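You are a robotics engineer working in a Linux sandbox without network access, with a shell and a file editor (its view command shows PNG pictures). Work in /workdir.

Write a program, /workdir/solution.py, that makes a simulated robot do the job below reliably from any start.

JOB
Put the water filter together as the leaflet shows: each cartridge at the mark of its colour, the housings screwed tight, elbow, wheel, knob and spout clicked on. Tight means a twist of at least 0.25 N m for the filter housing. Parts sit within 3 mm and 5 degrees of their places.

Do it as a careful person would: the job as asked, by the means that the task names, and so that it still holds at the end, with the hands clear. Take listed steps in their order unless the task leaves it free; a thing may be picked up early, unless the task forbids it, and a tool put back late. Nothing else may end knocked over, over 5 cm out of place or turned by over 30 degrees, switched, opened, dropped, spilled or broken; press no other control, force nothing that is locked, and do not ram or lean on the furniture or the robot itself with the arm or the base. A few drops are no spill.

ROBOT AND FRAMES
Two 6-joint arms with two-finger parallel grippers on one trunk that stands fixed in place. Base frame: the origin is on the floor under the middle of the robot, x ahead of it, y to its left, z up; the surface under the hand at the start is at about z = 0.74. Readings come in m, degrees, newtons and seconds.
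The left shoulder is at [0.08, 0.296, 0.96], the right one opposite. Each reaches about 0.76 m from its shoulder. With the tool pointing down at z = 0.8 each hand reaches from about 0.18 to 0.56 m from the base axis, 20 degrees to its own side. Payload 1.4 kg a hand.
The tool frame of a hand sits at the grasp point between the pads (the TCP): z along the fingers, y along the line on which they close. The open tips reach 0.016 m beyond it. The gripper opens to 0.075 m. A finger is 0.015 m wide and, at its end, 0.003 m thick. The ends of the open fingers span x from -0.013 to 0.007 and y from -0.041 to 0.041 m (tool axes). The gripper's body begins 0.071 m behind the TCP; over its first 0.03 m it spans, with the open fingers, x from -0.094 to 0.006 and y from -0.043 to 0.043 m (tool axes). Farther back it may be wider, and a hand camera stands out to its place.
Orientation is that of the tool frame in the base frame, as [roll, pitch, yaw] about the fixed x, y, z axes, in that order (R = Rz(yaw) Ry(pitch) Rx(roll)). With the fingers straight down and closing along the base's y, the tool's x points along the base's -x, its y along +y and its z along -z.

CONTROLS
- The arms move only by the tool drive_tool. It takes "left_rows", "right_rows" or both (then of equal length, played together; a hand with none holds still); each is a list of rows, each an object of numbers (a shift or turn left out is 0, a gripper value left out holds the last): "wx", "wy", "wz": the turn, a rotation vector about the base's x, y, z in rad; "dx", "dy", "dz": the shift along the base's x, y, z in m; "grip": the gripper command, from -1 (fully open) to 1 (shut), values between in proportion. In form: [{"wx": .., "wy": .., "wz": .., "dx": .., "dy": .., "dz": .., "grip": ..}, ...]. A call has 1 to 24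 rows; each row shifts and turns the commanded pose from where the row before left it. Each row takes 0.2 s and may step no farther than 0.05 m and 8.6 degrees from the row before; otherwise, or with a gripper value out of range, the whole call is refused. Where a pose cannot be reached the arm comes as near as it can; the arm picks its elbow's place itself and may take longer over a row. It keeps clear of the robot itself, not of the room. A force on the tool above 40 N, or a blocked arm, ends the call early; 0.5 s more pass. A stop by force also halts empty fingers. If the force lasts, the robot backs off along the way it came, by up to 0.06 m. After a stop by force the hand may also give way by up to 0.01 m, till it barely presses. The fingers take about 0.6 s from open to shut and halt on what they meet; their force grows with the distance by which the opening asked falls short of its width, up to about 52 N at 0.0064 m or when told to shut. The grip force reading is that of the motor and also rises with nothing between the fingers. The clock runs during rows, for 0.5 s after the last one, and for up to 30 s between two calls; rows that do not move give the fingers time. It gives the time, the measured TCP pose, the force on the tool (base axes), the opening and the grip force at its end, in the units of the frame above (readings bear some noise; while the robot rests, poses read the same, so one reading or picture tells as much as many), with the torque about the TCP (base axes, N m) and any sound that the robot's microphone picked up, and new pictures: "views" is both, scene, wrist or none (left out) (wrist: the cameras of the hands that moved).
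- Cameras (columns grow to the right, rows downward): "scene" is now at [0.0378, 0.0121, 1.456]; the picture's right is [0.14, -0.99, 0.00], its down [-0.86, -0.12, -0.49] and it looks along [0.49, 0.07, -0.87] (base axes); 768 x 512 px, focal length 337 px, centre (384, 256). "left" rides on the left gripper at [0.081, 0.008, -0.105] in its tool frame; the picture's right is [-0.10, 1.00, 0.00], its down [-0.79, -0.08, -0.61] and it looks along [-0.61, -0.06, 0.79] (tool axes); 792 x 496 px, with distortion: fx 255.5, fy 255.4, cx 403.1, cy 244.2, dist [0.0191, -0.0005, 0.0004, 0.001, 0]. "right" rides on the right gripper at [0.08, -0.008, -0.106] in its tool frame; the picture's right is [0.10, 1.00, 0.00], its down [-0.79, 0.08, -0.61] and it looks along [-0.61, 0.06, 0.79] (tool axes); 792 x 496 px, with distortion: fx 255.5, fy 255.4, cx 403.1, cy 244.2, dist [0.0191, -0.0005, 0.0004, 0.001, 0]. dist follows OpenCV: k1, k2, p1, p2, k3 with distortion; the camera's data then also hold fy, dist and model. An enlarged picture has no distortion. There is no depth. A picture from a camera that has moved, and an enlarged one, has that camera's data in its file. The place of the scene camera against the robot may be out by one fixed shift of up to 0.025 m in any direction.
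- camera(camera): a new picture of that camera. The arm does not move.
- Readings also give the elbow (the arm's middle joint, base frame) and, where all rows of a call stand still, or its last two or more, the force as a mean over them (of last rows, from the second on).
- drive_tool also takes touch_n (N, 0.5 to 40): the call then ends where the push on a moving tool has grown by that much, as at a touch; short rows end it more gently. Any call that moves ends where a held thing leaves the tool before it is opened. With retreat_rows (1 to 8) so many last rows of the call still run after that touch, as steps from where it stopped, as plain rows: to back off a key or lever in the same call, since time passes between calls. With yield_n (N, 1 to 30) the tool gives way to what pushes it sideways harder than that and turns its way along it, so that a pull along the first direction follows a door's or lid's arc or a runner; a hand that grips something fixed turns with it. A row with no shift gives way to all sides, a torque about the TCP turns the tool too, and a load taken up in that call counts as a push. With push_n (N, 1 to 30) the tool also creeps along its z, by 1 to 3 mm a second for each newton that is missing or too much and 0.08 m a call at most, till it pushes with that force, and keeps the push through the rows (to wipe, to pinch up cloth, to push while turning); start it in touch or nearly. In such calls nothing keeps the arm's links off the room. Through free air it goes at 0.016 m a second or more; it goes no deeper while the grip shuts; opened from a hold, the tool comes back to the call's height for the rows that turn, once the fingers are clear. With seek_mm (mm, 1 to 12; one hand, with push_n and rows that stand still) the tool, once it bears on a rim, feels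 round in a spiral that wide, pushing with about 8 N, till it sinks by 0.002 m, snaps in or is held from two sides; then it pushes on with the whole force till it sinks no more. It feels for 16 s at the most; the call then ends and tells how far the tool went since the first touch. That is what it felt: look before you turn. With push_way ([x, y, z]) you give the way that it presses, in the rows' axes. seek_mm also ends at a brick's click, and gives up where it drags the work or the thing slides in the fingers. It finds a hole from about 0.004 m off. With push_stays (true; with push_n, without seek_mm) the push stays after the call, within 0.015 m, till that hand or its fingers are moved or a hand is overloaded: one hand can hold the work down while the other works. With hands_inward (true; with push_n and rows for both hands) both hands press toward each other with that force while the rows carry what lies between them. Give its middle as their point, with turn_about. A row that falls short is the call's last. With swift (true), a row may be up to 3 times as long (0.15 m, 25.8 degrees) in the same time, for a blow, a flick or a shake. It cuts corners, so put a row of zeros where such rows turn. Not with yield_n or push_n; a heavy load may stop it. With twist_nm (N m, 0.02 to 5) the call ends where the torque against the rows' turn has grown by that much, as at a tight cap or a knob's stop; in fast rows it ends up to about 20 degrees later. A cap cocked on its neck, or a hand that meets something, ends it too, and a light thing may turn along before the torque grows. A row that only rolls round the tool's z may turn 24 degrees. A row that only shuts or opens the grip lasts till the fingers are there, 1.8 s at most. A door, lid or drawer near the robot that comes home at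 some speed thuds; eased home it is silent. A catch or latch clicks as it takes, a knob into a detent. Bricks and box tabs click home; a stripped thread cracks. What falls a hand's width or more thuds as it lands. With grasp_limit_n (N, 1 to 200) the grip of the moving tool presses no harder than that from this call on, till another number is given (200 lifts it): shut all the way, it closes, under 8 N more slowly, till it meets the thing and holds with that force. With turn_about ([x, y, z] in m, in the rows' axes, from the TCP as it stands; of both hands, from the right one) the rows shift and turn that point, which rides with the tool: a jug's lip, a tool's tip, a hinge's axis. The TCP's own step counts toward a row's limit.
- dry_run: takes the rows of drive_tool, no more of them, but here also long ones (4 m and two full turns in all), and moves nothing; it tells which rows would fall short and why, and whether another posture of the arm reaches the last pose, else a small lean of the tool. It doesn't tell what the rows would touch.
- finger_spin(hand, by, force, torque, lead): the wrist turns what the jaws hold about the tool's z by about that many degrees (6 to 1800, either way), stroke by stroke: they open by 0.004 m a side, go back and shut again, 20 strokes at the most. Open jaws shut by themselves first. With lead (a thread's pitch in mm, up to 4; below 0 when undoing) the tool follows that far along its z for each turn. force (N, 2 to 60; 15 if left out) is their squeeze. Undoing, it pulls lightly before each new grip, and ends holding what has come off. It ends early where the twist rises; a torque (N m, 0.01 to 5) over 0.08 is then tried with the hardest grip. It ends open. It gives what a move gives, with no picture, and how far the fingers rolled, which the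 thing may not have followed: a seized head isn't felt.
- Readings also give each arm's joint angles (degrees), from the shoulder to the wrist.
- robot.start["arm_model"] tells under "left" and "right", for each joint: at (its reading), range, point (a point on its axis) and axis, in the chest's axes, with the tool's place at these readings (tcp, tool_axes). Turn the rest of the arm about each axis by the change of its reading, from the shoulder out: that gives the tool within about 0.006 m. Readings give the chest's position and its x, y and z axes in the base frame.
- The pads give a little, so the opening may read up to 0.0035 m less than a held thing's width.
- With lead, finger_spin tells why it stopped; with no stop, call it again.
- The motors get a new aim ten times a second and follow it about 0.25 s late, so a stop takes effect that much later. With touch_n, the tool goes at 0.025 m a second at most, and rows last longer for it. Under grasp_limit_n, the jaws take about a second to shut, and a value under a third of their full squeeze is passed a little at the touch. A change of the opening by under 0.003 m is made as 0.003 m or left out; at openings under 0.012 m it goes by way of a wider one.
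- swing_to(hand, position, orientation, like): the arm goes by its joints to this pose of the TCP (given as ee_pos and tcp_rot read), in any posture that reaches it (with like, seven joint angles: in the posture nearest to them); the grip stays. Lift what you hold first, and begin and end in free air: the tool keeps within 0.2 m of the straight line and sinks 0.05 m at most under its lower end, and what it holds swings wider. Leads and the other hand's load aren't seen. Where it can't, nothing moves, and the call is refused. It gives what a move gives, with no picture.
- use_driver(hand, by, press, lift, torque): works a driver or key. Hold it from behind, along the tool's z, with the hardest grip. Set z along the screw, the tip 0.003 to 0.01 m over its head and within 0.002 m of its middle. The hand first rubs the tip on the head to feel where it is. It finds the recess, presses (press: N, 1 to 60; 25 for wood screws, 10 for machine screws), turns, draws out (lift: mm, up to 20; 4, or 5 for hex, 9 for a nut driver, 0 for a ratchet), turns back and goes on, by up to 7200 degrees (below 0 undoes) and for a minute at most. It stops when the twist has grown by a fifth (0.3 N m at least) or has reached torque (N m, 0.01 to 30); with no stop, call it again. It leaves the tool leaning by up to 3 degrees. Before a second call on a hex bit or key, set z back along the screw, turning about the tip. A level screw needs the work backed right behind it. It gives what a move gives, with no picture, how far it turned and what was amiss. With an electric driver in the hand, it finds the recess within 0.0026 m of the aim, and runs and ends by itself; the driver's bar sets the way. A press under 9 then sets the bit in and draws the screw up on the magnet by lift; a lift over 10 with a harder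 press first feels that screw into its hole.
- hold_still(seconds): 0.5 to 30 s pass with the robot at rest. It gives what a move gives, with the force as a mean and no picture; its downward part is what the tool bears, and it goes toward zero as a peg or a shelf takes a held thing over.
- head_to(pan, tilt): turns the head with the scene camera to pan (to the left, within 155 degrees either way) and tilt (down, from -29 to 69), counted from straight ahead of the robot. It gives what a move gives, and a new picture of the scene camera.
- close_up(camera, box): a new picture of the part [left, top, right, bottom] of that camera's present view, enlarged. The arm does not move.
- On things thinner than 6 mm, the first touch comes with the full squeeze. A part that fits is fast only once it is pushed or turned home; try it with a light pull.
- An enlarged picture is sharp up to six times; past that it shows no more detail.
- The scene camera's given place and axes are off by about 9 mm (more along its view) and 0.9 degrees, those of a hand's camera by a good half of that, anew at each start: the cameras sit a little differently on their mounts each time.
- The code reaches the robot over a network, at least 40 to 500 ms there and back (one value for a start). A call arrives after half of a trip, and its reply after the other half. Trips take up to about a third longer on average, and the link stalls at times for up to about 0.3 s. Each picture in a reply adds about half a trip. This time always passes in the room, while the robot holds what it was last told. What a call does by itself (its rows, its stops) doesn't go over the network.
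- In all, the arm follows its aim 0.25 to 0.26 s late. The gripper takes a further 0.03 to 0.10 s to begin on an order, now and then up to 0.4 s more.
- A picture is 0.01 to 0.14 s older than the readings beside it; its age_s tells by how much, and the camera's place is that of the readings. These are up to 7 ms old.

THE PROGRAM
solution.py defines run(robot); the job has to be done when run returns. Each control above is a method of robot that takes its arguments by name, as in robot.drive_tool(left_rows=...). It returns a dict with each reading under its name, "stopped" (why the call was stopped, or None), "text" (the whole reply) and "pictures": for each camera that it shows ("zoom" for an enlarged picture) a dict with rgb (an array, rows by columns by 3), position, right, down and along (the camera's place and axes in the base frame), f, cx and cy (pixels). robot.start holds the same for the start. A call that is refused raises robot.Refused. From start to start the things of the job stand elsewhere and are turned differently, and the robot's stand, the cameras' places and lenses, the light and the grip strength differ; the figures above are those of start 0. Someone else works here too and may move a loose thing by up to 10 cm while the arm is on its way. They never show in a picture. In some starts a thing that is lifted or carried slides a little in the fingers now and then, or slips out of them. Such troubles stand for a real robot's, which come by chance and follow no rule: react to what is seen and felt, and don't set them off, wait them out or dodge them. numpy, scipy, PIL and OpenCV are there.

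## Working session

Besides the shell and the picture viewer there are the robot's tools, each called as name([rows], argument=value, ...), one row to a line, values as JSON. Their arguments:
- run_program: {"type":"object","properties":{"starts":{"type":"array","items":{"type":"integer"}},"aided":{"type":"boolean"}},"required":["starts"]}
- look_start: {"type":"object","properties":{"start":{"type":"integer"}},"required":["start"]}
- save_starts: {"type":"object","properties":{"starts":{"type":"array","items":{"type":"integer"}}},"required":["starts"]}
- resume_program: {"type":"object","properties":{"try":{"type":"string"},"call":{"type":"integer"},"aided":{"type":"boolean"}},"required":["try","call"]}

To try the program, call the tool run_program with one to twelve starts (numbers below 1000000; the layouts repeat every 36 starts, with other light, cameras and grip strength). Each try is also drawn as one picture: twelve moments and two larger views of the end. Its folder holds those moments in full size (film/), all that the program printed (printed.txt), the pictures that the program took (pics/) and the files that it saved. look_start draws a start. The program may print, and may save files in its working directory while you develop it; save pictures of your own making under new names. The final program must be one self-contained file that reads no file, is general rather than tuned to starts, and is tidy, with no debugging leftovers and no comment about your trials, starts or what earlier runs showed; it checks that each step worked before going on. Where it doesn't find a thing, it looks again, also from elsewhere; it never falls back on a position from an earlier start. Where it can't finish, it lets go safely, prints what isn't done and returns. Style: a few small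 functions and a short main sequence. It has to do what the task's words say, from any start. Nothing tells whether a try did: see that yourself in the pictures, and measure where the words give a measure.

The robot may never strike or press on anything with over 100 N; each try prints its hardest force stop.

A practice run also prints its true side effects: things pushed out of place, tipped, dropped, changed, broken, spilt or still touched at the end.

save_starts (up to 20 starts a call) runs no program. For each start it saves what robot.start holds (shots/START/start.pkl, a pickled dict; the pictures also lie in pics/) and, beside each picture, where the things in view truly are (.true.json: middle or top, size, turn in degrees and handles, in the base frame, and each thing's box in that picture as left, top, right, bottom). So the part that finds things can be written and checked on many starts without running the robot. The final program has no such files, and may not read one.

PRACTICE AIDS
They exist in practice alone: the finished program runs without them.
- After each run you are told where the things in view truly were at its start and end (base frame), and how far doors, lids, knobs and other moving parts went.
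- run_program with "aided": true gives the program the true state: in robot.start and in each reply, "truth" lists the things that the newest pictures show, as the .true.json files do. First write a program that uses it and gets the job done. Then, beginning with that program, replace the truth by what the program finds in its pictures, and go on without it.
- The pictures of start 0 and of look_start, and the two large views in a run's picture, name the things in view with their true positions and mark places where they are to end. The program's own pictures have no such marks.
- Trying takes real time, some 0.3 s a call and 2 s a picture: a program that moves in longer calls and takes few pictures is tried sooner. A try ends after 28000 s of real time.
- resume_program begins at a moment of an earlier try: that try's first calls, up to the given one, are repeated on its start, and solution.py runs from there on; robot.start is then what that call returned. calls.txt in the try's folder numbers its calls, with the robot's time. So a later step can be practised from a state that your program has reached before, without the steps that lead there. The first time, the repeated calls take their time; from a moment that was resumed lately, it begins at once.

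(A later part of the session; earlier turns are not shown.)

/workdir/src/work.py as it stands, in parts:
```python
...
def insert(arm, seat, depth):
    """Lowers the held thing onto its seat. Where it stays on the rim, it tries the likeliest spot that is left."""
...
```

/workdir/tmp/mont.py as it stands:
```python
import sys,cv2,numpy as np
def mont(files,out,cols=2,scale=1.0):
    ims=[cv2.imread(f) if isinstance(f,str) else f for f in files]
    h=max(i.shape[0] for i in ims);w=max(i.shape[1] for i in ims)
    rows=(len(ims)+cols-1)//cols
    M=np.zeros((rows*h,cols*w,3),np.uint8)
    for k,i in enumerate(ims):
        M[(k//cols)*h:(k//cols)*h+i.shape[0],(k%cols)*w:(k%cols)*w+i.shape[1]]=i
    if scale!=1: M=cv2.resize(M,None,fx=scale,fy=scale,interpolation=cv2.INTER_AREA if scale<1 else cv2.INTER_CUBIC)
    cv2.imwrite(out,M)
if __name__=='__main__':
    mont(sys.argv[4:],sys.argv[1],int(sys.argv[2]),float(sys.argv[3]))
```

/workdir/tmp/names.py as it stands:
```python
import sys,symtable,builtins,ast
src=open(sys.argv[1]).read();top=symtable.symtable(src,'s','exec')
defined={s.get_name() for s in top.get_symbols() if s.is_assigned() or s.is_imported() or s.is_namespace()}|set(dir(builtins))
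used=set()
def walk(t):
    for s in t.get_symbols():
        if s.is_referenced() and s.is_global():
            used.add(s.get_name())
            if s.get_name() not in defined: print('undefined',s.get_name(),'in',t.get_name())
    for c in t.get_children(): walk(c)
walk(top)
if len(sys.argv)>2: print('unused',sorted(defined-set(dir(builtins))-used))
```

```bash
cd /workdir && cat exp/full.py; cat mk.sh; cat tmp/lg.sh; cat src/devhooks.py 2>/dev/null || ls exp
```

```text
def run(robot):
    cell, todo, first = resume(robot)
    try:
        if cell is None:
            cell = Cell(robot)
            DEV['draw'] = False
            for arm in cell.arms:
                persist(cell, calibrate, arm)
            persist(cell, survey, cell)
            read_marks(cell)
            DEV['draw'] = True
            todo = [(i, cell.things.index(s[1])) for i, s in enumerate(steps(cell))]
        plan = steps(cell)
        for i, j in todo[first:]:
            checkpoint(cell, todo, i)
            say('=== STEP', i, cell.things[j].kind.name)
            persist(cell, mount, plan[i][0], cell.things[j], plan[i][2])
    except Setback as trouble:
        print(f"Stopped: {trouble}.")
    with suppress(Setback):
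        persist(cell, stand_back, cell)
    undone = [thing.kind.name for thing in cell.things if thing.kind.grips and not thing.fast]
    print("Not mounted: " + ", ".join(undone) if undone else "The water filter is put together.", 'setbacks', DEV.get('setbacks', 0))
    if cell.base.local is not None:
        snap(cell.head, apply(cell.base.X, lattice((-.2, .2), (-.06, .06), (0, .2))), 'end')
#!/bin/bash
# mk.sh [exp file]: dev build
cd /workdir; cat src/{geom,vision,parts,arm,survey,plan,work,job}.py $1 exp/devhooks.py > solution.py; python -m py_compile solution.py; python tmp/names.py solution.py; date
#!/bin/bash
grep -v "fit \(find\|sight\)" /workdir/runs/$1/log.txt | cut -c1-${W:-200}
devhooks.py
e1.py
e10.py
e11.py
e12.py
e2.py
e20.py
e21.py
e3.py
e4.py
e5.py
e6.py
e7.py
e8.py
e9.py
full.py
rob0.py
```

```bash
cd /workdir && cat exp/devhooks.py; cat tmp/dev.py; ls runs/030_start224 | tail -40; ls runs/030_start224/pics | tail -5
```

```text
# ---- dev hooks
import sys, time, pickle, traceback
np.set_printoptions(precision=2, suppress=True, linewidth=220)
LOG, FITS, DEV = [], [], dict(n=0, draw=True, t=0.0, truth={})
_log = open('log.txt', 'w')
def say(*a):
    print('[%d %.0fs]' % (len(LOG), DEV['t']), *a, file=_log, flush=True)
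def desc(T):
    h = np.cross(T[:3, 1], UP)
    return 'h%.0f l%.0f' % (bearing(h) / DEG, math.atan2(T[:3, 2] @ unit(h), -T[2, 2]) / DEG)
def state(arm, thing, seat, tag=''):
    X = inv(thing.cell.base.X) @ thing.X
    say(tag, 'off', (X - seat)[:3, 3] / MM, 'tilt', rotvec(X[:3, :3] @ seat[:3, :3].T) / DEG, 'F', arm.force, 'M', arm.torque, 'w %.1f' % (arm.width / MM))
def snap(eye, points, name, border=0.03):
    v = eye.zoom(np.atleast_2d(points), border, 0.1 * MM); cv2.imwrite('f%04d_%s.jpg' % (len(LOG), name), v.rgb[:, :, ::-1]); return v
def snap_whole(*eyes):
    DEV['setbacks'] = DEV.get('setbacks', 0) + 1
    for eye in eyes: cv2.imwrite('f%04d_whole_%s.jpg' % (len(LOG), eye.name), eye.whole().rgb[:, :, ::-1])
def checkpoint(cell, todo, i):
    meta = lambda p: {**p, 'rgb': p['rgb'].shape}
    owner = lambda t: None if t.carrier is None else 'base'
    st = dict(things=[(t.local, owner(t)) for t in cell.things], fast=[t.fast for t in cell.things], todo=todo, i=i, outline=cell.outline, order=[cell.things.index(c) for c in cell.cartridges],
              arms=[(a.errors, a.sightings, a.aim, a.mount, meta(a.picture)) for a in cell.arms], head=(cell.head.mount, meta(cell.head.picture)), n=len(LOG), t=DEV['t'])
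    pickle.dump(st, open('ck%02d.pkl' % i, 'wb')); say('checkpoint', i, 'call', len(LOG))
def resume(robot):
    if not robot.start['time_s']: return None, None, 0
    st = pickle.load(open('/workdir/resume.pkl', 'rb')); assert abs(st['t'] - robot.start['time_s']) < 0.5, (st['t'], robot.start['time_s'])
    full = lambda p: {**p, 'rgb': np.zeros(p['rgb'], np.uint8)}
    robot.start = dict(robot.start, pictures=dict(left=full(st['arms'][0][4]), right=full(st['arms'][1][4]), scene=full(st['head'][1])))
    cell = Cell(robot); cell.outline = st['outline']; cell.head.mount, cell.head.level_known = st['head'][0], True
    for a, x in zip(cell.arms, st['arms']): a.errors, a.sightings, a.aim, a.mount = x[:4]
    for t, (local, owner) in zip(cell.things, st['things']): t.local, t.carrier = local, cell.base if owner else None
    for t, f in zip(cell.things, st['fast']): t.fast = f
    cell.cartridges = [cell.things[k] for k in st['order']]; LOG.extend([None] * st['n']); DEV['t'] = st['t']
    return cell, st['todo'], st['i']
def start_no():
    import os, re
    say(os.getcwd()); return int(re.findall(r'\d+', os.getcwd())[-1])
def ready(robot, arms=(0, 1)):
    cell = Cell(robot); d = DEV['draw']; DEV['draw'] = False
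    for arm in cell.arms: park(arm, (Shape(box((150, 900), (-800, 800), (0, 920))), np.eye(4)))
    survey(cell)
    for i in arms: calibrate(cell.arms[i]); park(cell.arms[i])
    dumpcell('ready.pkl'); DEV['draw'] = d; return cell
class Recorder:
    def __init__(s, r):
        s._r, s.start, s.Refused = r, r.start, r.Refused; s._truth(r.start)
    def _truth(s, r):
        t = r.get('truth')
        if t:
            DEV['truth'] = t
    def __getattr__(s, name):
        def call(**k):
            r = getattr(s._r, name)(**k)
            LOG.append((name, k, {a: b for a, b in r.items() if a != 'pictures'}))
            DEV['t'] = r.get('time_s') or DEV['t']; s._truth(r)
            extra = [k for k in r if not k.startswith(('left', 'right', 'chest', 'head')) and k not in ('stops so far', 'stopped', 'text', 'time_s', 'pictures', 'truth')]
            if name not in ('camera','close_up','head_to') and (r.get('stopped') or extra): say('  !!', name, r.get('stopped'), {k: r[k] for k in extra if not k.startswith('stopped')})
            return r
        return call
def overlay(view, shape, X, name):
    im = view.rgb[:, :, ::-1].copy()
    t = Trace(view, shape, X, X[:3, 3], gap=5); o, c = t.match(2)
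    for uv, oo, cc in zip(t.uv, o, c):
        cv2.circle(im, tuple((uv * 8).round().astype(int)), 8, (0, 255, 0) if abs(oo) < 1.3 and cc > .3 else (0, 0, 255), -1, cv2.LINE_AA, 3)
    cv2.putText(im, name, (5, 20), 0, .7, (0, 255, 255), 2)
    cv2.imwrite('f%04d_%s.jpg' % (len(LOG), name.split()[0]), im)
_Fit = Fit.__init__
def _fit(self, shape, guess, views, pivot, spread, rough=True):
    _Fit(self, shape, guess, views, pivot, spread, rough)
    self.shape, self.views, self.guess = shape, views, guess
Fit.__init__ = _fit
def report(fit, name):
    if fit is None: return say(name, 'no fit')
    s = step_between(fit.guess, fit.X, fit.pivot)
    say('  fit', name, 'share %.2f n %d' % (fit.share, fit.count), 'at', fit.X[:3, 3] / MM, 'step', s[:3] / MM, s[3:] / DEG, 'sd', np.sqrt(np.diag(fit.covariance))[:3] / MM)
    if DEV.get('keep'): FITS.append((name, [(v.picture, v.T) for v in fit.views], fit.X, fit.share))
    if DEV['draw'] and not (name.startswith('strayed') and fit.share > 0.6): overlay(fit.views[0], fit.shape, fit.X, '%s %.2f' % (name.replace(' ', '_'), fit.share))
_find = Cell.find
def _find2(self, thing, eye, view):
    t = time.process_time(); fit = _find(self, thing, eye, view); report(fit, 'find ' + thing.kind.name); return fit
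Cell.find = _find2
_sight = Arm.sight
def _sight2(self, fit, *a, **k):
    _sight(self, fit, *a, **k); report(fit, 'sight ' + self.name)
Arm.sight = _sight2
_cfit = Cell.fit
def _cfit2(self, thing, *a, **k):
    fit = _cfit(self, thing, *a, **k)
    if sys._getframe(1).f_code.co_name not in ('<genexpr>', '<listcomp>', 'find'): report(fit, sys._getframe(1).f_code.co_name + ' ' + thing.kind.name)
    return fit
Cell.fit = _cfit2
_cinit = Cell.__init__
def _cinit2(self, robot):
    _cinit(self, robot); DEV['cell'] = self
Cell.__init__ = _cinit2
def dumpcell(name='cell.pkl'):
    c = DEV['cell']
    pickle.dump(([(t.kind.name, None if t.local is None else t.X) for t in c.things], [(a.errors, a.q, a.width, a.mount) for a in c.arms], c.outline), open(name, 'wb'))
_run = run
def run(robot):
    try: _run(Recorder(robot))
    except Exception:
        say(traceback.format_exc()); print(traceback.format_exc()[-600:])
    if 'cell' in DEV: dumpcell()
    if FITS: pickle.dump(FITS, open('fits.pkl', 'wb'))
    pickle.dump(LOG, open('log.pkl', 'wb')); say('cpu', time.process_time())
import json,pickle,glob,sys,time,os
for f in ('geom','vision','parts','arm','survey','plan','work','job'):
    if os.path.exists(f'/workdir/src/{f}.py'): exec(compile(open(f'/workdir/src/{f}.py').read(),f,'exec'))
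sys.path.insert(0,'/workdir/tmp')
from mont import mont
np.set_printoptions(precision=2,suppress=True,linewidth=200)
def loadpic(f):
    p=json.load(open(f.replace('.png','.json')));p['rgb']=cv2.imread(f)[:,:,::-1].copy();return p
def loadview(f):
    p=loadpic(f);return View(p,camera_pose(p))
def draw(view,shape,X,im=None,k=1):
    t=Trace(view,shape,X,X[:3,3],gap=5)
    if im is None:
        im=view.rgb[:,:,::-1].copy()
        if k!=1: im=cv2.resize(im,None,fx=k,fy=k,interpolation=cv2.INTER_CUBIC)
    o,c=t.match(2)
    for uv,oo,cc in zip(t.uv,o,c):
        cv2.circle(im,tuple((((uv+0.5)*k-0.5)*8).round().astype(int)),8,(0,255,0) if abs(oo)<1.3 and cc>.3 else (0,0,255),-1,cv2.LINE_AA,3)
    return im
from scipy.spatial import cKDTree
def bundle(maker,D,keys,views,Xs,iters=8,spread=doubt(8,2.5),reaches=None,guess=None,sig=2.0):
    D=dict(D);Xs=list(Xs);guess=guess or list(Xs)
    for it in range(iters):
        reach=(reaches or [12,10,8,6,4,3,2,2,2,2,2,2])[it]
        S=maker(D);Ss=[maker({**D,k:D[k]+0.01}) for k in keys]
        H=np.eye(len(keys))/sig**2;g=np.zeros(len(keys));keep=[];res=[]
        for i,v in enumerate(views):
            piv=Xs[i][:3,3]
            t=Trace(v,S,Xs[i],piv);o,c=t.match(reach)
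            Jd=np.zeros((len(o),len(keys)))
            for j,s in enumerate(Ss):
                t2=Trace(v,s,Xs[i],piv)
                d,ix=cKDTree(np.c_[t2.points,t2.normal*1e-3]).query(np.c_[t.points,t.normal*1e-3])
                Jd[:,j]=np.where(d<1e-4,((t2.uv[ix]-t.uv)*t.normal).sum(1)/0.01,0)
            w=c/(1+(o/(0.5*reach))**2)**2
            P=np.linalg.inv(spread@spread.T)
            A=t.J.T@(t.J*w[:,None])+P;Bm=t.J.T@(Jd*w[:,None]);b=t.J.T@(w*o)-P@step_between(guess[i],Xs[i],piv)
            Ai=np.linalg.inv(A)
            H+=Jd.T@(Jd*w[:,None])-Bm.T@Ai@Bm;g+=Jd.T@(w*o)-Bm.T@Ai@b
            keep.append((Ai,Bm,b,piv));res.append(np.mean((abs(o)<1)&(c>.3)))
        dd=np.linalg.solve(H,g)
        for j,k in enumerate(keys):D[k]+=dd[j]
        for i,(Ai,Bm,b,piv) in enumerate(keep): Xs[i]=nudged(Xs[i],Ai@(b-Bm@dd),piv)
    sd=np.sqrt(np.diag(np.linalg.inv(H)))
    print('share',np.array(res));print(', '.join('%s=%.2f(%.2f)'%(k,D[k],s) for k,s in zip(keys,sd)))
    return D,Xs
class Fake:
    def __init__(s,n): s.start=pickle.load(open(f'/workdir/shots/{n}/start.pkl','rb'))
def fakecell(n,run=None):
    cell=Cell(Fake(n))
    if run:
        th,ar=pickle.load(open(f'/workdir/runs/{run}/cell.pkl','rb'))[:2]
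        for t,(_,X) in zip(cell.things,th): t.local=X
    for arm in cell.arms:
        arm.q=arm.aim=arm.joints(pose(tool_axes(1.4*SIDE[arm.name]),(0.12,0.58*SIDE[arm.name],1.0)))
    return cell

def truthcell(n):
    cell=fakecell(n);th={}
    for c in ('scene','left','right'):
        for t in json.load(open(f'/workdir/shots/{n}/pics/000_{c}.true.json'))['things']: th[(t['name'],tuple(t['centre']))]=t
    names={'filter base':[cell.base],'sealing ring':list(cell.rings),'sediment cartridge':cell.cartridges[:1],'carbon cartridge':cell.cartridges[1:2],'mineral cartridge':cell.cartridges[2:],
      'filter housing':list(cell.housings),'inlet elbow':[cell.elbow],'month wheel':[cell.wheel],'flow knob':[cell.knob],'swan neck spout':[cell.spout],'seal rest':[cell.rest],'spout block':[cell.block],'water filter leaflet':[cell.leaflet]}
    for (name,c),t in th.items():
        x=names[name].pop(0);k=x.kind;yaw=t['yaw']*DEG;c=np.array(c)
        if k is SPOUT:
            d=rz(yaw-math.pi/2)[:,0];x.local=pose(rz(yaw-math.pi/2),(c-0.0415*d)*[1,1,0]+UP*TABLE)@shift(-1.3,0,4)@pose(ry(4*DEG));continue
        if k is LEAFLET: x.local=pose(rz(yaw),c*[1,1,0]+UP*TABLE)@shift(0,-96,0);continue
        if t['tilt']>45 and k is ELBOW:
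            lie=k.lies[1];assert lie[2,1]<-.9;R=rz(yaw+math.pi)
        elif t['tilt']>45:
            lie=k.lies[1];R=rz(yaw-bearing(lie[:3,2]))
        else: lie=k.lies[0];R=rz(yaw)
        x.local=pose(R,c*[1,1,0]+UP*(TABLE+(0.014 if k is RING else 0)))@lie
    if cell.block.local is None and cell.spout.local is not None: cell.block.local=pose(p=cell.spout.X[:3,3]*[1,1,0]+UP*TABLE)
    if cell.leaflet.local is None: cell.leaflet.local=pose(rz(-math.pi/2),cell.base.X[:3,3]+[0.17,0,0])
    cell.outline=ConvexHull([(0.21,0.74),(0.21,-0.57),(0.93,0.74),(0.93,-0.57)]).equations
    return cell

def loadcell(run,name='cell.pkl'):
    cell=fakecell(int(run.split('start')[1])%36);th,ar,cell.outline=pickle.load(open(f'/workdir/runs/{run}/{name}','rb'))
    for t,(_,X) in zip(cell.things,th): t.local=X
    for a,x in zip(cell.arms,ar): a.errors,a.q,a.width,a.mount=x;a.aim=a.q
    return cell
def desc(T):
    h = np.cross(T[:3, 1], UP)
    return 'h%.0f l%.0f' % (bearing(h) / DEG, math.atan2(T[:3, 2] @ unit(h), -T[2, 2]) / DEG)
import re
def runpics(run):
    """call number -> picture file"""
    L=pickle.load(open(f'/workdir/runs/{run}/log.pkl','rb'))
    calls=[i+1 for i,l in enumerate(L) if l and l[0] in('camera','close_up','head_to')]
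    files=sorted(glob.glob(f'/workdir/runs/{run}/pics/*.png'),key=lambda f:int(os.path.basename(f).split('_')[0]))
    files=[f for f in files if not os.path.basename(f).startswith('000')]
    assert len(files)==len(calls),(len(files),len(calls))
    return L,dict(zip(calls,files))
def runview(cell,L,P,n):
    """view of call n with calibrated pose"""
    name,k,r=L[n-1];cam=k['camera'];p=loadpic(P[n])
    last=next(l[2] for l in L[:n][::-1] if l and l[0]=='drive_tool')
    for a in cell.arms:a.note(last)
    eye=cell.head if cam=='scene' else cell.arms[cam=='right']
    return eye,View(p,camera_pose(p)@cell.head.mount if cam=='scene' else eye.camera(),eye.screens())
def ckcell(run,i):
    st=pickle.load(open(f'/workdir/runs/{run}/ck%02d.pkl'%i,'rb'));cell=fakecell(int(run.split('start')[1])%36)
    cell.outline=st['outline'];cell.head.mount=st['head'][0]
    for a,x in zip(cell.arms,st['arms']): a.errors,a.sightings,a.aim,a.mount=x[:4];a.q=a.aim;a.picture={**x[4],'rgb':np.zeros(x[4]['rgb'],np.uint8)}
    for t,(l,o) in zip(cell.things,st['things']): t.local,t.carrier=l,cell.base if o else None
    return cell
f1096_look_spout.jpg
f1100_whole_left.jpg
f1101_whole_right.jpg
f1102_whole_scene.jpg
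f1113_strayed_spout.jpg
f1114_strayed_spout.jpg
f1123_find_spout.jpg
f1132_find_spout.jpg
f1141_find_spout.jpg
f1142_whole_left.jpg
f1143_whole_right.jpg
f1144_whole_scene.jpg
f1149_strayed_spout.jpg
f1150_strayed_spout.jpg
f1159_find_spout.jpg
f1168_find_spout.jpg
f1177_find_spout.jpg
f1178_whole_left.jpg
f1179_whole_right.jpg
f1180_whole_scene.jpg
f1185_strayed_spout.jpg
f1186_strayed_spout.jpg
f1195_find_spout.jpg
f1204_find_spout.jpg
f1213_find_spout.jpg
f1223_find_spout.jpg
f1233_find_spout.jpg
f1243_find_spout.jpg
f1253_find_spout.jpg
f1254_whole_left.jpg
f1255_whole_right.jpg
f1256_whole_scene.jpg
f1258_end.jpg
film
film.png
log.pkl
log.txt
pics
printed.txt
solution.py
997_zoom.png
998_zoom.json
998_zoom.png
999_zoom.json
999_zoom.png
```

```bash
cd /workdir && cat src/geom.py src/vision.py
```

```text
import copy
import itertools
import math
from contextlib import suppress
from functools import partial

import cv2
import numpy as np
from scipy.optimize import least_squares
from scipy.spatial import ConvexHull
from scipy.spatial.transform import Rotation

# ---------------------------------------------------------------- geometry (most of it also takes stacks)

UP = np.array([0.0, 0.0, 1.0])
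MM, DEG = 0.001, math.pi / 180
TABLE = 0.74
inv = np.linalg.inv


def norm(v):
    return np.linalg.norm(v, axis=-1)


def unit(v):
    v = np.asarray(v, float)
    return v / (norm(v)[..., None] + 1e-12)


def about(axis, angle):
    angle, i, j = np.asarray(angle, float), (axis + 1) % 3, (axis + 2) % 3
    R = np.zeros(angle.shape + (3, 3))
    R[..., axis, axis] = 1
    R[..., i, i] = R[..., j, j] = np.cos(angle)
    R[..., j, i], R[..., i, j] = np.sin(angle), -np.sin(angle)
    return R


rx, ry, rz = (partial(about, axis) for axis in range(3))


def rot(w):
    return cv2.Rodrigues(np.asarray(w, float))[0]


def rotvec(R):
    return Rotation.from_matrix(R).as_rotvec()


def pose(R=np.eye(3), p=(0, 0, 0)):
    p = np.asarray(p, float)
    T = np.zeros(np.broadcast_shapes(R.shape[:-2], p.shape[:-1]) + (4, 4))
    T[..., :3, :3], T[..., :3, 3], T[..., 3, 3] = R, p, 1
    return T


def shift(x, y, z):
    """A shift given in mm."""
    return pose(p=np.array([x, y, z]) * MM)


def raised(T, height):
    return pose(p=UP * height) @ T


def upright(T):
    """Pose T without its tilt."""
    return pose(rz(bearing(T[:3, 0])), T[:3, 3])


def apply(T, points):
    points = np.asarray(points, float)
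    return points @ T[..., :3, :3].swapaxes(-1, -2) + (T[..., :3, 3] if points.ndim == 1 else T[..., None, :3, 3])


def nudged(T, step, pivot):
    """T shifted by step[:3] and turned by step[3:] about the pivot."""
    R = rot(step[3:])
    return pose(R, pivot + step[:3] - R @ pivot) @ T


def step_between(A, B, pivot):
    """The step with which nudged() takes A to B."""
    D = B @ inv(A)
    moved = np.einsum("...ij,...j->...i", D[..., :3, :3], pivot) + D[..., :3, 3]
    return np.concatenate([moved - pivot, rotvec(D[..., :3, :3])], -1)


def wrap(a):
    return (a + math.pi) % (2 * math.pi) - math.pi


def bearing(v):
    return np.arctan2(v[..., 1], v[..., 0])


def angle_between(a, b):
    return math.atan2(norm(np.cross(a, b)), np.dot(a, b))


def turn_onto(a, b):
    """The shortest rotation that takes direction a to direction b."""
    return rot(unit(np.cross(a, b) + 1e-9) * angle_between(a, b))


def circle(count):
    return np.arange(count) * 2 * math.pi / count


def tool_axes(heading, lean=0.0):
    """Fingers down and closing level, their tips leaning towards the heading, away from the camera."""
    return rz(heading) @ ry(-np.asarray(lean)) @ np.diag([-1.0, 1.0, -1.0])


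# ---------------------------------------------------------------- arm kinematics

SIDE = {"left": 1, "right": -1}
FOOT = {hand: np.array([0.06, 0.3 * side, 0.96]) for hand, side in SIDE.items()}
UPPER, FORE, FORE_BEND = 0.264, math.hypot(0.245, 0.06), math.atan2(0.06, 0.245)
WRIST, HAND = 0.074, np.array([0.044, 0.0, 0.1663])
TOOL0 = np.array([[0.0, 0, 1], [0, 1, 0], [-1, 0, 0]])
Q_LOW = np.radians([-140, -88, 2, -88, -88, -118])
Q_HIGH = np.radians([140, 118, 175, 88, 88, 118])


def forward(hand, q):
    """The tool's pose, and a point and the axis of each joint."""
    q = np.moveaxis(q, -1, 0)
    A = rz(q[0])
    shoulder = FOOT[hand] + 0.02 * A[..., 0]
    elbow = shoulder + UPPER * (A @ ry(q[1]))[..., 2]
    B = A @ ry(q[1] + q[2] - math.pi / 2)
    wrist = elbow + B @ [0.245, 0, 0.06]
    C = B @ ry(q[3])
    cross = wrist + WRIST * C[..., 0]
    R = C @ rz(q[4]) @ rx(q[5]) @ TOOL0
    points = np.stack([shoulder - 0.02 * A[..., 0], shoulder, elbow, wrist, cross, cross], -2)
    axes = np.stack([A[..., 2], A[..., 1], A[..., 1], A[..., 1], C[..., 2], R[..., 2]], -2)
    return pose(R, cross + R @ HAND), points, axes


def inverse(hand, T):
    """Joint angles for a tool pose, elbow up; beyond the arm's length the elbow comes out straight."""
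    R = T[..., :3, :3]
    w = T[..., :3, 3] - R @ HAND - FOOT[hand]
    heading = bearing(w)
    M = rz(-heading) @ R @ TOOL0.T
    pitch = np.arctan2(-M[..., 2, 0], M[..., 0, 0])
    r = norm(w[..., :2]) - 0.02 - WRIST * np.cos(pitch)
    z = w[..., 2] + WRIST * np.sin(pitch)
    bend = np.arccos(((r * r + z * z - UPPER ** 2 - FORE ** 2) / (2 * UPPER * FORE)).clip(-1, 1))
    shoulder = np.arctan2(r, z) - np.arctan2(FORE * np.sin(bend), UPPER + FORE * np.cos(bend))
    elbow = bend + FORE_BEND
    return np.stack([heading, shoulder, elbow, wrap(pitch - shoulder - elbow + math.pi / 2),
                     np.arcsin(M[..., 1, 0].clip(-1, 1)), np.arctan2(-M[..., 1, 2], M[..., 1, 1])], -1)


def margin(q):
    """How far (rad) the nearest joint is from its stop, or the elbow from straight."""
    return np.minimum(np.minimum(q - Q_LOW, Q_HIGH - q).min(-1), (q[..., 2] - FORE_BEND) * 0.5 - 0.12)


def torques(hand, q, force, point):
    """The joint torques that exert a force at a point of the tool."""
    T, points, axes = forward(hand, q)
    return (np.cross(apply(T, point)[..., None, :] - points, force) * axes).sum(-1)


def pose_of(reading, hand):
    R = Rotation.from_euler("xyz", reading[hand + "_tcp_rot"], degrees=True).as_matrix()
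    return pose(R, reading[hand + "_ee_pos"])


# ---------------------------------------------------------------- shapes

# An edge's cue is the mix of log colours that is higher on the thing's side of it; ANY takes every contrast.
ANY, LIGHT, DARK, RED, GREEN, BLUE, YELLOW = range(7)
CUES = np.array([[0, 0, 0], [0.6, 0.3, 0.1], [-0.33, -0.34, -0.33], [1, -1, 0], [-0.6, 1.2, -0.6],
                 [-1, 0, 0.7], [1, 0, -1]], np.float32)


class Tube:
    """A solid or hollow cylinder along the z of its frame, sized in mm."""

    def __init__(self, z0, z1, outer, inner=0.0, at=np.eye(4)):
        self.back, (self.z0, self.z1, self.outer, self.inner) = inv(at), np.array([z0, z1, outer, inner]) * MM
        heights = np.linspace(self.z0, self.z1, 2 + int((z1 - z0) / 20))
        rim = rz(circle(12 if outer > 5 else 4))[..., 0] * self.outer
        self.corners = apply(at, np.vstack([rim + z * UP for z in heights]))

    def hides(self, points, eye):
        p = apply(self.back, points)
        d = apply(self.back, eye) - p
        dz = np.where(np.abs(d[:, 2]) < 1e-9, 1e-9, d[:, 2])
        t = np.sort([(self.z0 + 0.3 * MM - p[:, 2]) / dz, (self.z1 - 0.3 * MM - p[:, 2]) / dz], axis=0).clip(0, 1)
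        a, b, c = (d[:, :2] ** 2).sum(1) + 1e-12, (p[:, :2] * d[:, :2]).sum(1), (p[:, :2] ** 2).sum(1)

        def within(r):
            root = np.sqrt(np.maximum(b * b - a * (c - r * r), 0))
            return np.maximum(np.minimum((root - b) / a, t[1]) - np.maximum((-root - b) / a, t[0]), 0)

        hollow = within(self.inner + 0.3 * MM) if self.inner else 0
        return within(self.outer - 0.3 * MM) - hollow > 1e-5

    def distance(self, points):
        p = apply(self.back, points)
        r = np.hypot(p[:, 0], p[:, 1])
        a = np.maximum(r - self.outer, (self.inner or -1) - r)
        b = np.maximum(self.z0 - p[:, 2], p[:, 2] - self.z1)
        return np.hypot(np.maximum(a, 0), np.maximum(b, 0)) + np.minimum(np.maximum(a, b), 0)


class Block:
    """The convex hull of some points given in mm."""

    def __init__(self, corners):
        self.corners = np.array(corners, float) * MM
        self.planes = np.unique(ConvexHull(self.corners).equations.round(6), axis=0)

    def hides(self, points, eye):
        start = points @ self.planes[:, :3].T + self.planes[:, 3]
        rate = self.planes[:, :3] @ eye + self.planes[:, 3] - start
        t = -start / np.where(np.abs(rate) < 1e-12, 1e-12, rate)
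        return np.where(rate < 0, t, 0).max(1) + 1e-4 < np.where(rate >= 0, t, 1).min(1).clip(max=1)

    def distance(self, points):
        return (points @ self.planes[:, :3].T + self.planes[:, 3]).max(1)


def lattice(xs, ys, zs):
    return np.stack(np.meshgrid(xs, ys, zs), -1).reshape(-1, 3)


def box(xs, ys, zs):
    return Block(lattice(xs, ys, zs))


class Shape:
    """The edges that a thing shows, and the solids that hide other edges or stand in a hand's way."""

    def __init__(self, *solids):
        self.rims, self.walls, self.lines, self.solids = [], [], [], list(solids)

    def lathe(self, profile, cue, at=np.eye(4), creases=(), skip=()):
        """A turned surface. Its profile (radius, height in mm) runs upwards on the outside."""
        p = np.array(profile, float) * MM
        normals = unit(np.diff(p, axis=0)[:, ::-1] * [1, -1])
        for i, n in enumerate(normals):
            if n[0] > 0.5 and norm(p[i + 1] - p[i]) > 2.5 * MM:
                self.walls.append((at, p[i], p[i + 1], n, cue))
            if i and i not in skip:
                self.rims.append((at, p[i], normals[i - 1], n, cue, dict(creases).get(i)))
        return self

    def band(self, radius, height, side, cue):
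        """A change of colour round a cylinder; the cue's colour lies above it (side 1) or below (-1)."""
        self.rims.append((np.eye(4), np.array([radius, height]) * MM, np.array([1, side * 1e-3]), np.array([1.0, 0]), None, cue))
        return self

    def line(self, a, b, out, cue, faces=None, rounding=0.0):
        """A straight edge; with two face normals it shows only as an outline."""
        self.lines.append((np.array(a) * MM, np.array(b) * MM, unit(out), cue, faces, rounding * MM))
        return self

    def frame(self, middle, half, inset, cue, side=None, rounding=0.0):
        """The sides of a level rectangle; with side 1 or -1 they are the top or bottom edges of a slab."""
        for out in rz(circle(4))[..., 0]:
            way = np.cross(UP, out)
            at, way = middle + out * (np.abs(out[:2]) @ half), way * (np.abs(way[:2]) @ half - inset)
            self.line(at - way, at + way, out + UP * (side or 0), cue, side and (out, UP * side), rounding)
        return self

    def corners(self):
        return np.vstack([solid.corners for solid in self.solids])

    def edges(self, eye, pitch):
        """Points about `pitch` (rad) apart on the edges seen from the eye: place, tangent, outward, cue."""
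        found = [np.zeros((0, 10))]

        def add(at, p, tangent, out, cue):
            rows = np.empty((len(p), 10))
            rows[:, :3], rows[:, 9] = apply(at, p), cue
            rows[:, 3:6], rows[:, 6:9] = tangent @ at[:3, :3].T, out @ at[:3, :3].T
            found.append(rows)

        def spread(a, b, e):
            n = int(min(60, max(2, norm(unit(a - e) - unit(b - e)) / pitch)))
            return a + (b - a) * ((np.arange(n) + 0.7) / (n + 0.4))[:, None]

        for at, (r, z), n0, n1, cue, crease in self.rims:
            e = apply(inv(at), eye)
            radial = rz(circle(int(min(90, max(10, 5.5 * r / norm(e - z * UP) / pitch)))))[..., 0]
            p, tangent = radial * r + z * UP, radial[:, [1, 0, 2]] * [-1, 1, 0]
            sight = unit(e - p)
            f0, f1 = [(sight * radial).sum(1) * n[0] + sight[:, 2] * n[1] for n in (n0, n1)]
            if cue is not None and n0[0] * n1[1] - n0[1] * n1[0] > 0:
                k = f0 * f1 < 0
                add(at, p[k], tangent[k], radial[k] * (n0 + n1)[0] + UP * (n0 + n1)[1], cue)
            if crease is not None:
                k = np.minimum(f0, f1) > 0.1
                add(at, p[k], tangent[k], radial[k] * (n1 - n0)[0] + UP * (n1 - n0)[1], crease)
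        for at, (r0, z0), (r1, z1), n, cue in self.walls:
            e = apply(inv(at), eye)
            c = (n[0] * r0 - n[1] * (e[2] - z0)) / (n[0] * math.hypot(e[0], e[1]) + 1e-9)
            for t in (bearing(e) + math.acos(c), bearing(e) - math.acos(c)) if abs(c) < 1 else ():
                radial = np.array([math.cos(t), math.sin(t), 0])
                a, b = radial * r0 + z0 * UP, radial * r1 + z1 * UP
                add(at, spread(a, b, e), unit(b - a), radial, cue)
        for a, b, out, cue, faces, rounding in self.lines:
            if faces is None or (faces[0] @ (eye - a)) * (faces[1] @ (eye - a)) < 0:
                n = unit(np.cross(b - a, eye - a)) if rounding else out
                add(np.eye(4), spread(a, b, eye) + n * np.sign(n @ out) * rounding, unit(b - a), out, cue)
        return np.vstack(found)


def hidden(bodies, points, eye):
    """Which points the bodies, a shape and its pose each, hide from the eye."""
    mask = np.zeros(len(points), bool)
    for shape, T in bodies:
        back = inv(T)
        p, e = apply(back, points), apply(back, eye)
        for solid in shape.solids:
            mask |= solid.hides(p, e)
    return mask


def gaps(bodies, points, reach=0.11):
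    """The distance of each point from the nearest body, up to the reach."""
    flat = points.reshape(-1, 3)
    gap = np.full(len(flat), reach)
    for shape, T in bodies:
        corners = apply(T, shape.corners())
        near = np.flatnonzero(((flat > corners.min(0) - reach) & (flat < corners.max(0) + reach)).all(1))
        if len(near):
            p = apply(inv(T), flat[near])
            gap[near] = np.min([gap[near]] + [solid.distance(p) for solid in shape.solids], 0)
    return gap.reshape(points.shape[:-1])


# ---------------------------------------------------------------- fitting shapes to pictures


def camera_pose(picture):
    R = np.array([picture["right"], picture["down"], picture["along"]]).T
    return pose(Rotation.from_matrix(R).as_matrix(), picture["position"])


class Lens:
    """A camera at a pose."""

    def __init__(self, picture, T):
        self.T, self.eye = T, T[:3, 3]
        self.f = np.array([picture["f"], picture.get("fy", picture["f"])])
        self.centre = np.array([picture["cx"], picture["cy"]]) - 0.5
        self.dist = picture.get("dist", [0] * 4)[:4]
        self.size = np.array(picture["rgb"].shape[1::-1])

    def pixels(self, points):
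        p = (np.asarray(points) - self.eye) @ self.T[:3, :3]
        x, y = np.moveaxis(p[..., :2] / np.maximum(p[..., 2:], 1e-4), -1, 0).clip(-3, 3)
        k1, k2, p1, p2 = self.dist
        r = x * x + y * y
        k = 1 + k1 * r + k2 * r * r
        return np.stack([x * k + 2 * p1 * x * y + p2 * (r + 2 * x * x),
                         y * k + p1 * (r + 2 * y * y) + 2 * p2 * x * y], -1) * self.f + self.centre

    def shows(self, points, border=4):
        uv = self.pixels(points)
        return ((uv > border) & (uv < self.size - 1 - border)).all(-1)


class View(Lens):
    """A picture, and the bodies that hid things when it was taken."""

    def __init__(self, picture, T, screens=()):
        super().__init__(picture, T)
        self.picture, self.rgb, self.screens = picture, picture["rgb"], list(screens)
        self.log = np.log(cv2.GaussianBlur(self.rgb.astype(np.float32), (0, 0), 0.9) + 12)

    def behind(self, bodies):
        view = copy.copy(self)
        view.screens = self.screens + bodies
        return view


def sample(image, uv):
    uv = np.asarray(uv, np.float32)
    return cv2.remap(image, uv[..., 0], uv[..., 1], cv2.INTER_LINEAR, borderMode=cv2.BORDER_REPLICATE)


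class Trace:
    """The visible edge points of a shape in a view, and how they move when the shape does."""

    def __init__(self, view, shape, X, pivot, gap=6):
        e = shape.edges(apply(inv(X), view.eye), gap / view.f[0])
        p = apply(X, e[:, :3])
        keep = view.shows(p)
        keep[keep] = ~hidden([(shape, X)] + view.screens, p[keep], view.eye)
        e, p = e[keep], p[keep]
        self.view, self.points, self.cue, self.uv = view, p, e[:, 9].astype(int), view.pixels(p)
        slope = np.stack([view.pixels(p + d) - self.uv for d in np.eye(3) * 1e-5], -1) / 1e-5
        along, out = [np.einsum("nij,nj->ni", slope, e[:, k:k + 3] @ X[:3, :3].T) for k in (3, 6)]
        normal = unit(along[:, ::-1] * [1, -1])
        self.normal = normal * np.where((normal * out).sum(1) < 0, -1, 1)[:, None]
        self.motion = np.concatenate([slope, np.cross((p - pivot)[:, None], slope)], -1)
        self.J = np.einsum("ni,nij->nj", self.normal, self.motion)

    def match(self, reach):
        """For each point the offset (px) of the best edge along its normal, and how clear that edge is."""
        n = len(self.uv)
        if n == 0:
            return np.zeros(0), np.zeros(0)
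        s = np.arange(-math.ceil(reach) - 2, math.ceil(reach) + 2.1, 0.5)
        line = self.uv[:, None] + self.normal[:, None] * s[:, None]
        aside = self.normal[:, None, ::-1] * [1, -1]
        colours = sum(sample(self.view.log, line + aside * k) for k in (-1.5, 0, 1.5)) / 3
        step, s = colours[:, :-4] - colours[:, 4:], s[2:-2]
        strength = np.where(self.cue[:, None] == ANY, norm(step) * 0.6, np.einsum("nsc,nc->ns", step, CUES[self.cue]))
        a, b, c = strength[:, :-2], strength[:, 1:-1], strength[:, 2:]
        clear = np.where((b >= a) & (b > c), np.maximum(b, 0) ** 2 / (b * b + 0.06 ** 2), 0)
        rank = clear * np.maximum(b, 0) ** 0.3 * np.exp(-(s[1:-1] / reach) ** 2)
        best = np.arange(n), rank.argmax(1)
        a, b, c = a[best], b[best], c[best]
        return s[1:-1][best[1]] + (0.25 * (a - c) / np.minimum(a - 2 * b + c, -1e-9)).clip(-0.5, 0.5), clear[best]


def edge_maps(view, kinds, low, high, scale):
    """For each (cue, direction in eighths of a turn) how clear such an edge is at each place of a shrunk crop."""
    crop = cv2.resize(view.log[low[1]:high[1], low[0]:high[0]], None, fx=scale, fy=scale, interpolation=cv2.INTER_AREA)
    gx, gy = [cv2.Sobel(crop, cv2.CV_32F, *d, scale=0.25) for d in ((1, 0), (0, 1))]
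    maps = []
    for cue, k in kinds:
        c, s = math.cos(k * math.pi / 4), math.sin(k * math.pi / 4)
        if cue == ANY:
            across, along = [norm(g) * np.float32(0.6) for g in (gx * c + gy * s, gy * c - gx * s)]
        else:
            x, y = gx @ CUES[cue], gy @ CUES[cue]
            across, along = x * c + y * s, np.abs(y * c - x * s)
        g = np.maximum(across - along * 0.8, 0) ** 2
        maps.append(g / (g + 0.06 ** 2))
    return maps


def search(trace, spread):
    """The step, within about three times the spread, that lays the trace best on edges, and how well it does."""
    rng = np.random.default_rng(0)
    pick = rng.permutation(len(trace.uv))[:220]
    uv, motion = trace.uv[pick], trace.motion[pick] @ spread
    sway = np.median(np.sqrt((motion ** 2).sum((1, 2))))
    scale = min(1.0, max(7 / sway, 70 / np.ptp(uv, axis=0).max().clip(1)))
    low = np.maximum(uv.min(0) - 3 * sway - 8, 0).astype(int)
    high = np.minimum(uv.max(0) + 3 * sway + 8, trace.view.size).astype(int)
    way = np.round(bearing(-trace.normal[pick]) * 4 / math.pi).astype(int) % 8
    kinds, which = np.unique(np.c_[trace.cue[pick], way], axis=0, return_inverse=True)
    maps = edge_maps(trace.view, kinds, low, high, scale)
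    uv, motion = (uv - low + 0.5) * scale, (motion * scale).reshape(-1, 6)
    tries, noise = rng.normal(size=(2500, 6)) * 1.2, 0.45
    for width in (7, 5, 3, 3, 1):
        disc = cv2.getStructuringElement(cv2.MORPH_ELLIPSE, (width, width))
        soft = np.array([cv2.GaussianBlur(cv2.dilate(m, disc), (0, 0), 0.3 * width + 0.5) for m in maps])
        at = (uv + (tries @ motion.T).reshape(len(tries), -1, 2)).astype(np.int32)
        score = soft[which.ravel(), at[..., 1].clip(0, soft.shape[1] - 1), at[..., 0].clip(0, soft.shape[2] - 1)].mean(1)
        best = tries[np.argsort(0.004 * (tries ** 2).sum(1) - score)[:40]]
        tries = np.vstack([best, best.repeat(30, 0) + rng.normal(size=(1200, 6)) * noise])
        noise *= 0.55
    return spread @ best[0], score.max()


def doubt(shifts, turns, axes=np.eye(3)):
    """A spread of poses: so many mm along, and degrees about, the given axes."""
    return np.kron(np.eye(2), axes) * np.r_[np.broadcast_to(shifts, 3) * MM, np.broadcast_to(turns, 3) * DEG]


class Fit:
    """The pose X of a shape that lays its edges on those in the views, near the guess within the spread.

    Its share is the part of the edge points that found an edge in the first view.
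    """

    def __init__(self, shape, guess, views, pivot, spread, rough=True):
        self.X, self.pivot, self.share, self.count = guess, pivot, 0.0, 0
        self.covariance = spread @ spread.T
        prior = np.diag([0.0] * 6 + [1 / (0.1 * MM) ** 2])
        prior[:6, :6] = inv(self.covariance)
        X, step = guess, np.zeros(7)
        for reach in (8, 5, 3, 2, 2):
            traces = [Trace(view, shape, X, pivot) for view in views]
            if len(traces[0].uv) < 12:
                return
            if reach == 8 and rough:
                X = nudged(X, search(traces[0], spread)[0], pivot)
                continue
            offset, clear = np.concatenate([t.match(reach) for t in traces], axis=1)
            # The seventh unknown is by how much all edges lie further out than drawn.
            J = np.vstack([np.c_[t.J, t.view.f[0] / norm(t.points - t.view.eye)] for t in traces])
            away, step[:6] = np.r_[step_between(guess, X, pivot), 0], 0
            for tolerance in (0.6 * reach, 0.4 * reach, 0.3 * reach):
                weight = 0.3 * clear / (1 + ((offset - J @ step) / tolerance) ** 2) ** 2
                covariance = inv(J.T @ (J * weight[:, None]) + prior)
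                step = covariance @ (J.T @ (weight * offset) - prior @ away)
            X = nudged(X, step[:6], pivot)
        self.X, self.covariance, self.count = X, covariance[:6, :6], len(traces[0].uv)
        met = (np.abs(offset - J @ step) < np.hypot(1.3, 0.35 * MM * J[:, 6])) & (clear > 0.3)
        self.share = float(met[:self.count].mean())
```

```bash
cd /workdir && python - <<'E'
import cv2,numpy as np,sys,glob
sys.path.insert(0,'tmp')
fs=sorted(glob.glob('runs/030_start224/f10[0-5]*.jpg'))
print([f.split('/')[-1] for f in fs])
E
W=200 tmp/lg.sh 030_start224 | awk '/^\[1018/{f=1} f' | head -30; cat tmp/mont.py; cat tmp/pics.py
```

```text
['f1024_look_spout.jpg', 'f1026_look_spout.jpg', 'f1030_whole_left.jpg', 'f1031_whole_right.jpg', 'f1032_whole_scene.jpg', 'f1043_strayed_spout.jpg', 'f1044_strayed_spout.jpg', 'f1049_look_spout.jpg', 'f1051_look_spout.jpg', 'f1054_whole_left.jpg', 'f1055_whole_right.jpg', 'f1056_whole_scene.jpg']
[1018 1706s]    down -10 [2.02 0.24 1.54] [-1.7 -2.4  3.6]
[1020 1710s] swivel 45.0 right h58 l75 [ 80.   0. 119.] -45.0
[1024 1722s]   fit look spout share 0.59 n 140 at [489.56 -61.55 774.86] step [-2.14 -0.91 -0.14] [-0.35 -2.39  8.03] sd [1.89 2.7  1.  ]
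[1026 1726s]   fit look spout share 0.61 n 129 at [489.72 -61.65 775.26] step [ 0.16 -0.1   0.4 ] [-2.69  1.27  3.73] sd [0.74 1.17 0.56]
[1029 1732s] gripped spout 0.0 err [-1.32 -1.22 -0.53]
[1030 1733s] SETBACK Setback('the fingers missed the spout') ['persist', 'mount', 'plug', 'take_again', 'swivel', 'shut']
[1040 1751s]   fit strayed base share 0.93 n 162 at [467.03 100.25 740.03] step [-0.05 -0.04  0.04] [0.   0.13 0.01] sd [0.38 0.17 0.58]
[1041 1751s]   fit strayed seal rest share 1.00 n 132 at [306.91  48.8  739.73] step [ 0.45  1.04 -0.26] [0.02 0.35 0.13] sd [0.34 0.43 0.94]
[1042 1751s]   fit strayed spout block share 0.83 n 123 at [ 653.81 -161.46  739.32] step [-2.04 -1.65 -0.33] [-0.12 -0.09  0.02] sd [0.81 0.28 0.89]
[1043 1751s]   fit strayed spout share 0.43 n 157 at [492.29 -64.49 771.25] step [-3.27  3.15 -3.87] [ -0.36  -0.08 -11.41] sd [1.8  0.38 2.27]
[1044 1751s]   fit strayed spout share 0.47 n 158 at [492.42 -65.15 771.26] step [-3.5   2.85 -3.88] [ -0.41  -0.16 -11.94] sd [1.76 0.4  2.3 ]
[1044 1751s] gone ['spout'] [] []
[1045 1756s] swivel 56.78250510658031 right h55 l60 [ 80.   0. 119.] -56.78250510658031
[1049 1767s]   fit look spout share 0.65 n 126 at [492.73 -56.57 775.37] step [1.03 4.07 0.37] [ 2.27 -3.    1.14] sd [1.23 1.74 1.  ]
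[1051 1771s]   fit look spout share 0.63 n 128 at [493.   -56.27 775.85] step [0.27 0.3  0.48] [ 0.09 -0.32 -1.68] sd [0.81 1.1  0.67]
[1053 1776s] gripped spout 0.0 err [-0.52 -0.24 -0.24]
[1054 1777s] SETBACK Setback('the fingers missed the spout') ['persist', 'mount', 'plug', 'take_again', 'swivel', 'shut']
[1064 1795s]   fit strayed base share 0.92 n 160 at [467.04 100.26 740.02] step [-0.04 -0.03  0.02] [-0.    0.13  0.01] sd [0.38 0.17 0.58]
[1065 1795s]   fit strayed seal rest share 1.00 n 132 at [306.91  48.81 739.73] step [ 0.45  1.05 -0.26] [0.02 0.35 0.13] sd [0.34 0.43 0.93]
[1066 1795s]   fit strayed spout block share 0.82 n 123 at [ 653.81 -161.46  739.32] step [-2.05 -1.65 -0.32] [-0.13 -0.08  0.02] sd [0.81 0.28 0.89]
[1067 1795s]   fit strayed spout share 0.52 n 157 at [495.21 -60.78 772.83] step [-3.17 -0.   -3.01] [-0.14 -0.15 -8.08] sd [1.74 0.36 2.29]
[1067 1795s] swivel 56.29546134838825 right h54 l60 [ 80.   0. 119.] -56.29546134838825
[1071 1808s]   fit look spout share 0.62 n 124 at [492.96 -56.31 775.44] step [1.26 4.33 0.44] [ 2.76 -3.2   0.8 ] sd [1.25 1.76 0.99]
[1073 1813s]   fit look spout share 0.67 n 129 at [493.39 -56.16 775.94] step [0.43 0.15 0.5 ] [-0.22 -0.28 -2.48] sd [0.81 1.13 0.68]
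[1076 1819s] gripped spout 0.0 err [-0.11  0.9  -0.08]
[1077 1820s] SETBACK Setback('the fingers missed the spout') ['persist', 'mount', 'plug', 'take_again', 'swivel', 'shut']
[1087 1838s]   fit strayed base share 0.92 n 160 at [467.03 100.26 740.03] step [-0.05 -0.03  0.04] [-0.    0.12  0.01] sd [0.38 0.17 0.58]
[1088 1838s]   fit strayed seal rest share 0.99 n 132 at [306.92  48.8  739.73] step [ 0.46  1.04 -0.26] [0.02 0.35 0.14] sd [0.34 0.43 0.94]
[1089 1838s]   fit strayed spout block share 0.81 n 123 at [ 653.81 -161.47  739.32] step [-2.04 -1.66 -0.32] [-0.12 -0.09  0.02] sd [0.81 0.28 0.89]
[1090 1838s]   fit strayed spout share 0.55 n 154 at [495.74 -61.05 772.59] step [-3.41  0.5  -3.24] [-0.25 -0.09 -9.03] sd [1.72 0.36 2.27]
import sys,cv2,numpy as np
def mont(files,out,cols=2,scale=1.0):
    ims=[cv2.imread(f) if isinstance(f,str) else f for f in files]
    h=max(i.shape[0] for i in ims);w=max(i.shape[1] for i in ims)
    rows=(len(ims)+cols-1)//cols
    M=np.zeros((rows*h,cols*w,3),np.uint8)
    for k,i in enumerate(ims):
        M[(k//cols)*h:(k//cols)*h+i.shape[0],(k%cols)*w:(k%cols)*w+i.shape[1]]=i
    if scale!=1: M=cv2.resize(M,None,fx=scale,fy=scale,interpolation=cv2.INTER_AREA if scale<1 else cv2.INTER_CUBIC)
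    cv2.imwrite(out,M)
if __name__=='__main__':
    mont(sys.argv[4:],sys.argv[1],int(sys.argv[2]),float(sys.argv[3]))
import sys
sys.path.insert(0,'/workdir/tmp')
from dev import *
run=sys.argv[1];L,P=runpics(run)
cols=int(sys.argv[2]);sc=float(sys.argv[3])
fs=[P[int(n)] for n in sys.argv[4:] if int(n) in P]
print([n for n in sys.argv[4:] if int(n) in P])
mont(fs,'/workdir/tmp/m.png',cols,sc)
```

```bash
cd /workdir/runs/030_start224 && python ../../tmp/mont.py ../../tmp/m.png 2 1.0 f1024_look_spout.jpg f1026_look_spout.jpg f1031_whole_right.jpg f1032_whole_scene.jpg f1043_strayed_spout.jpg f1051_look_spout.jpg
```

```text
(no output)
```

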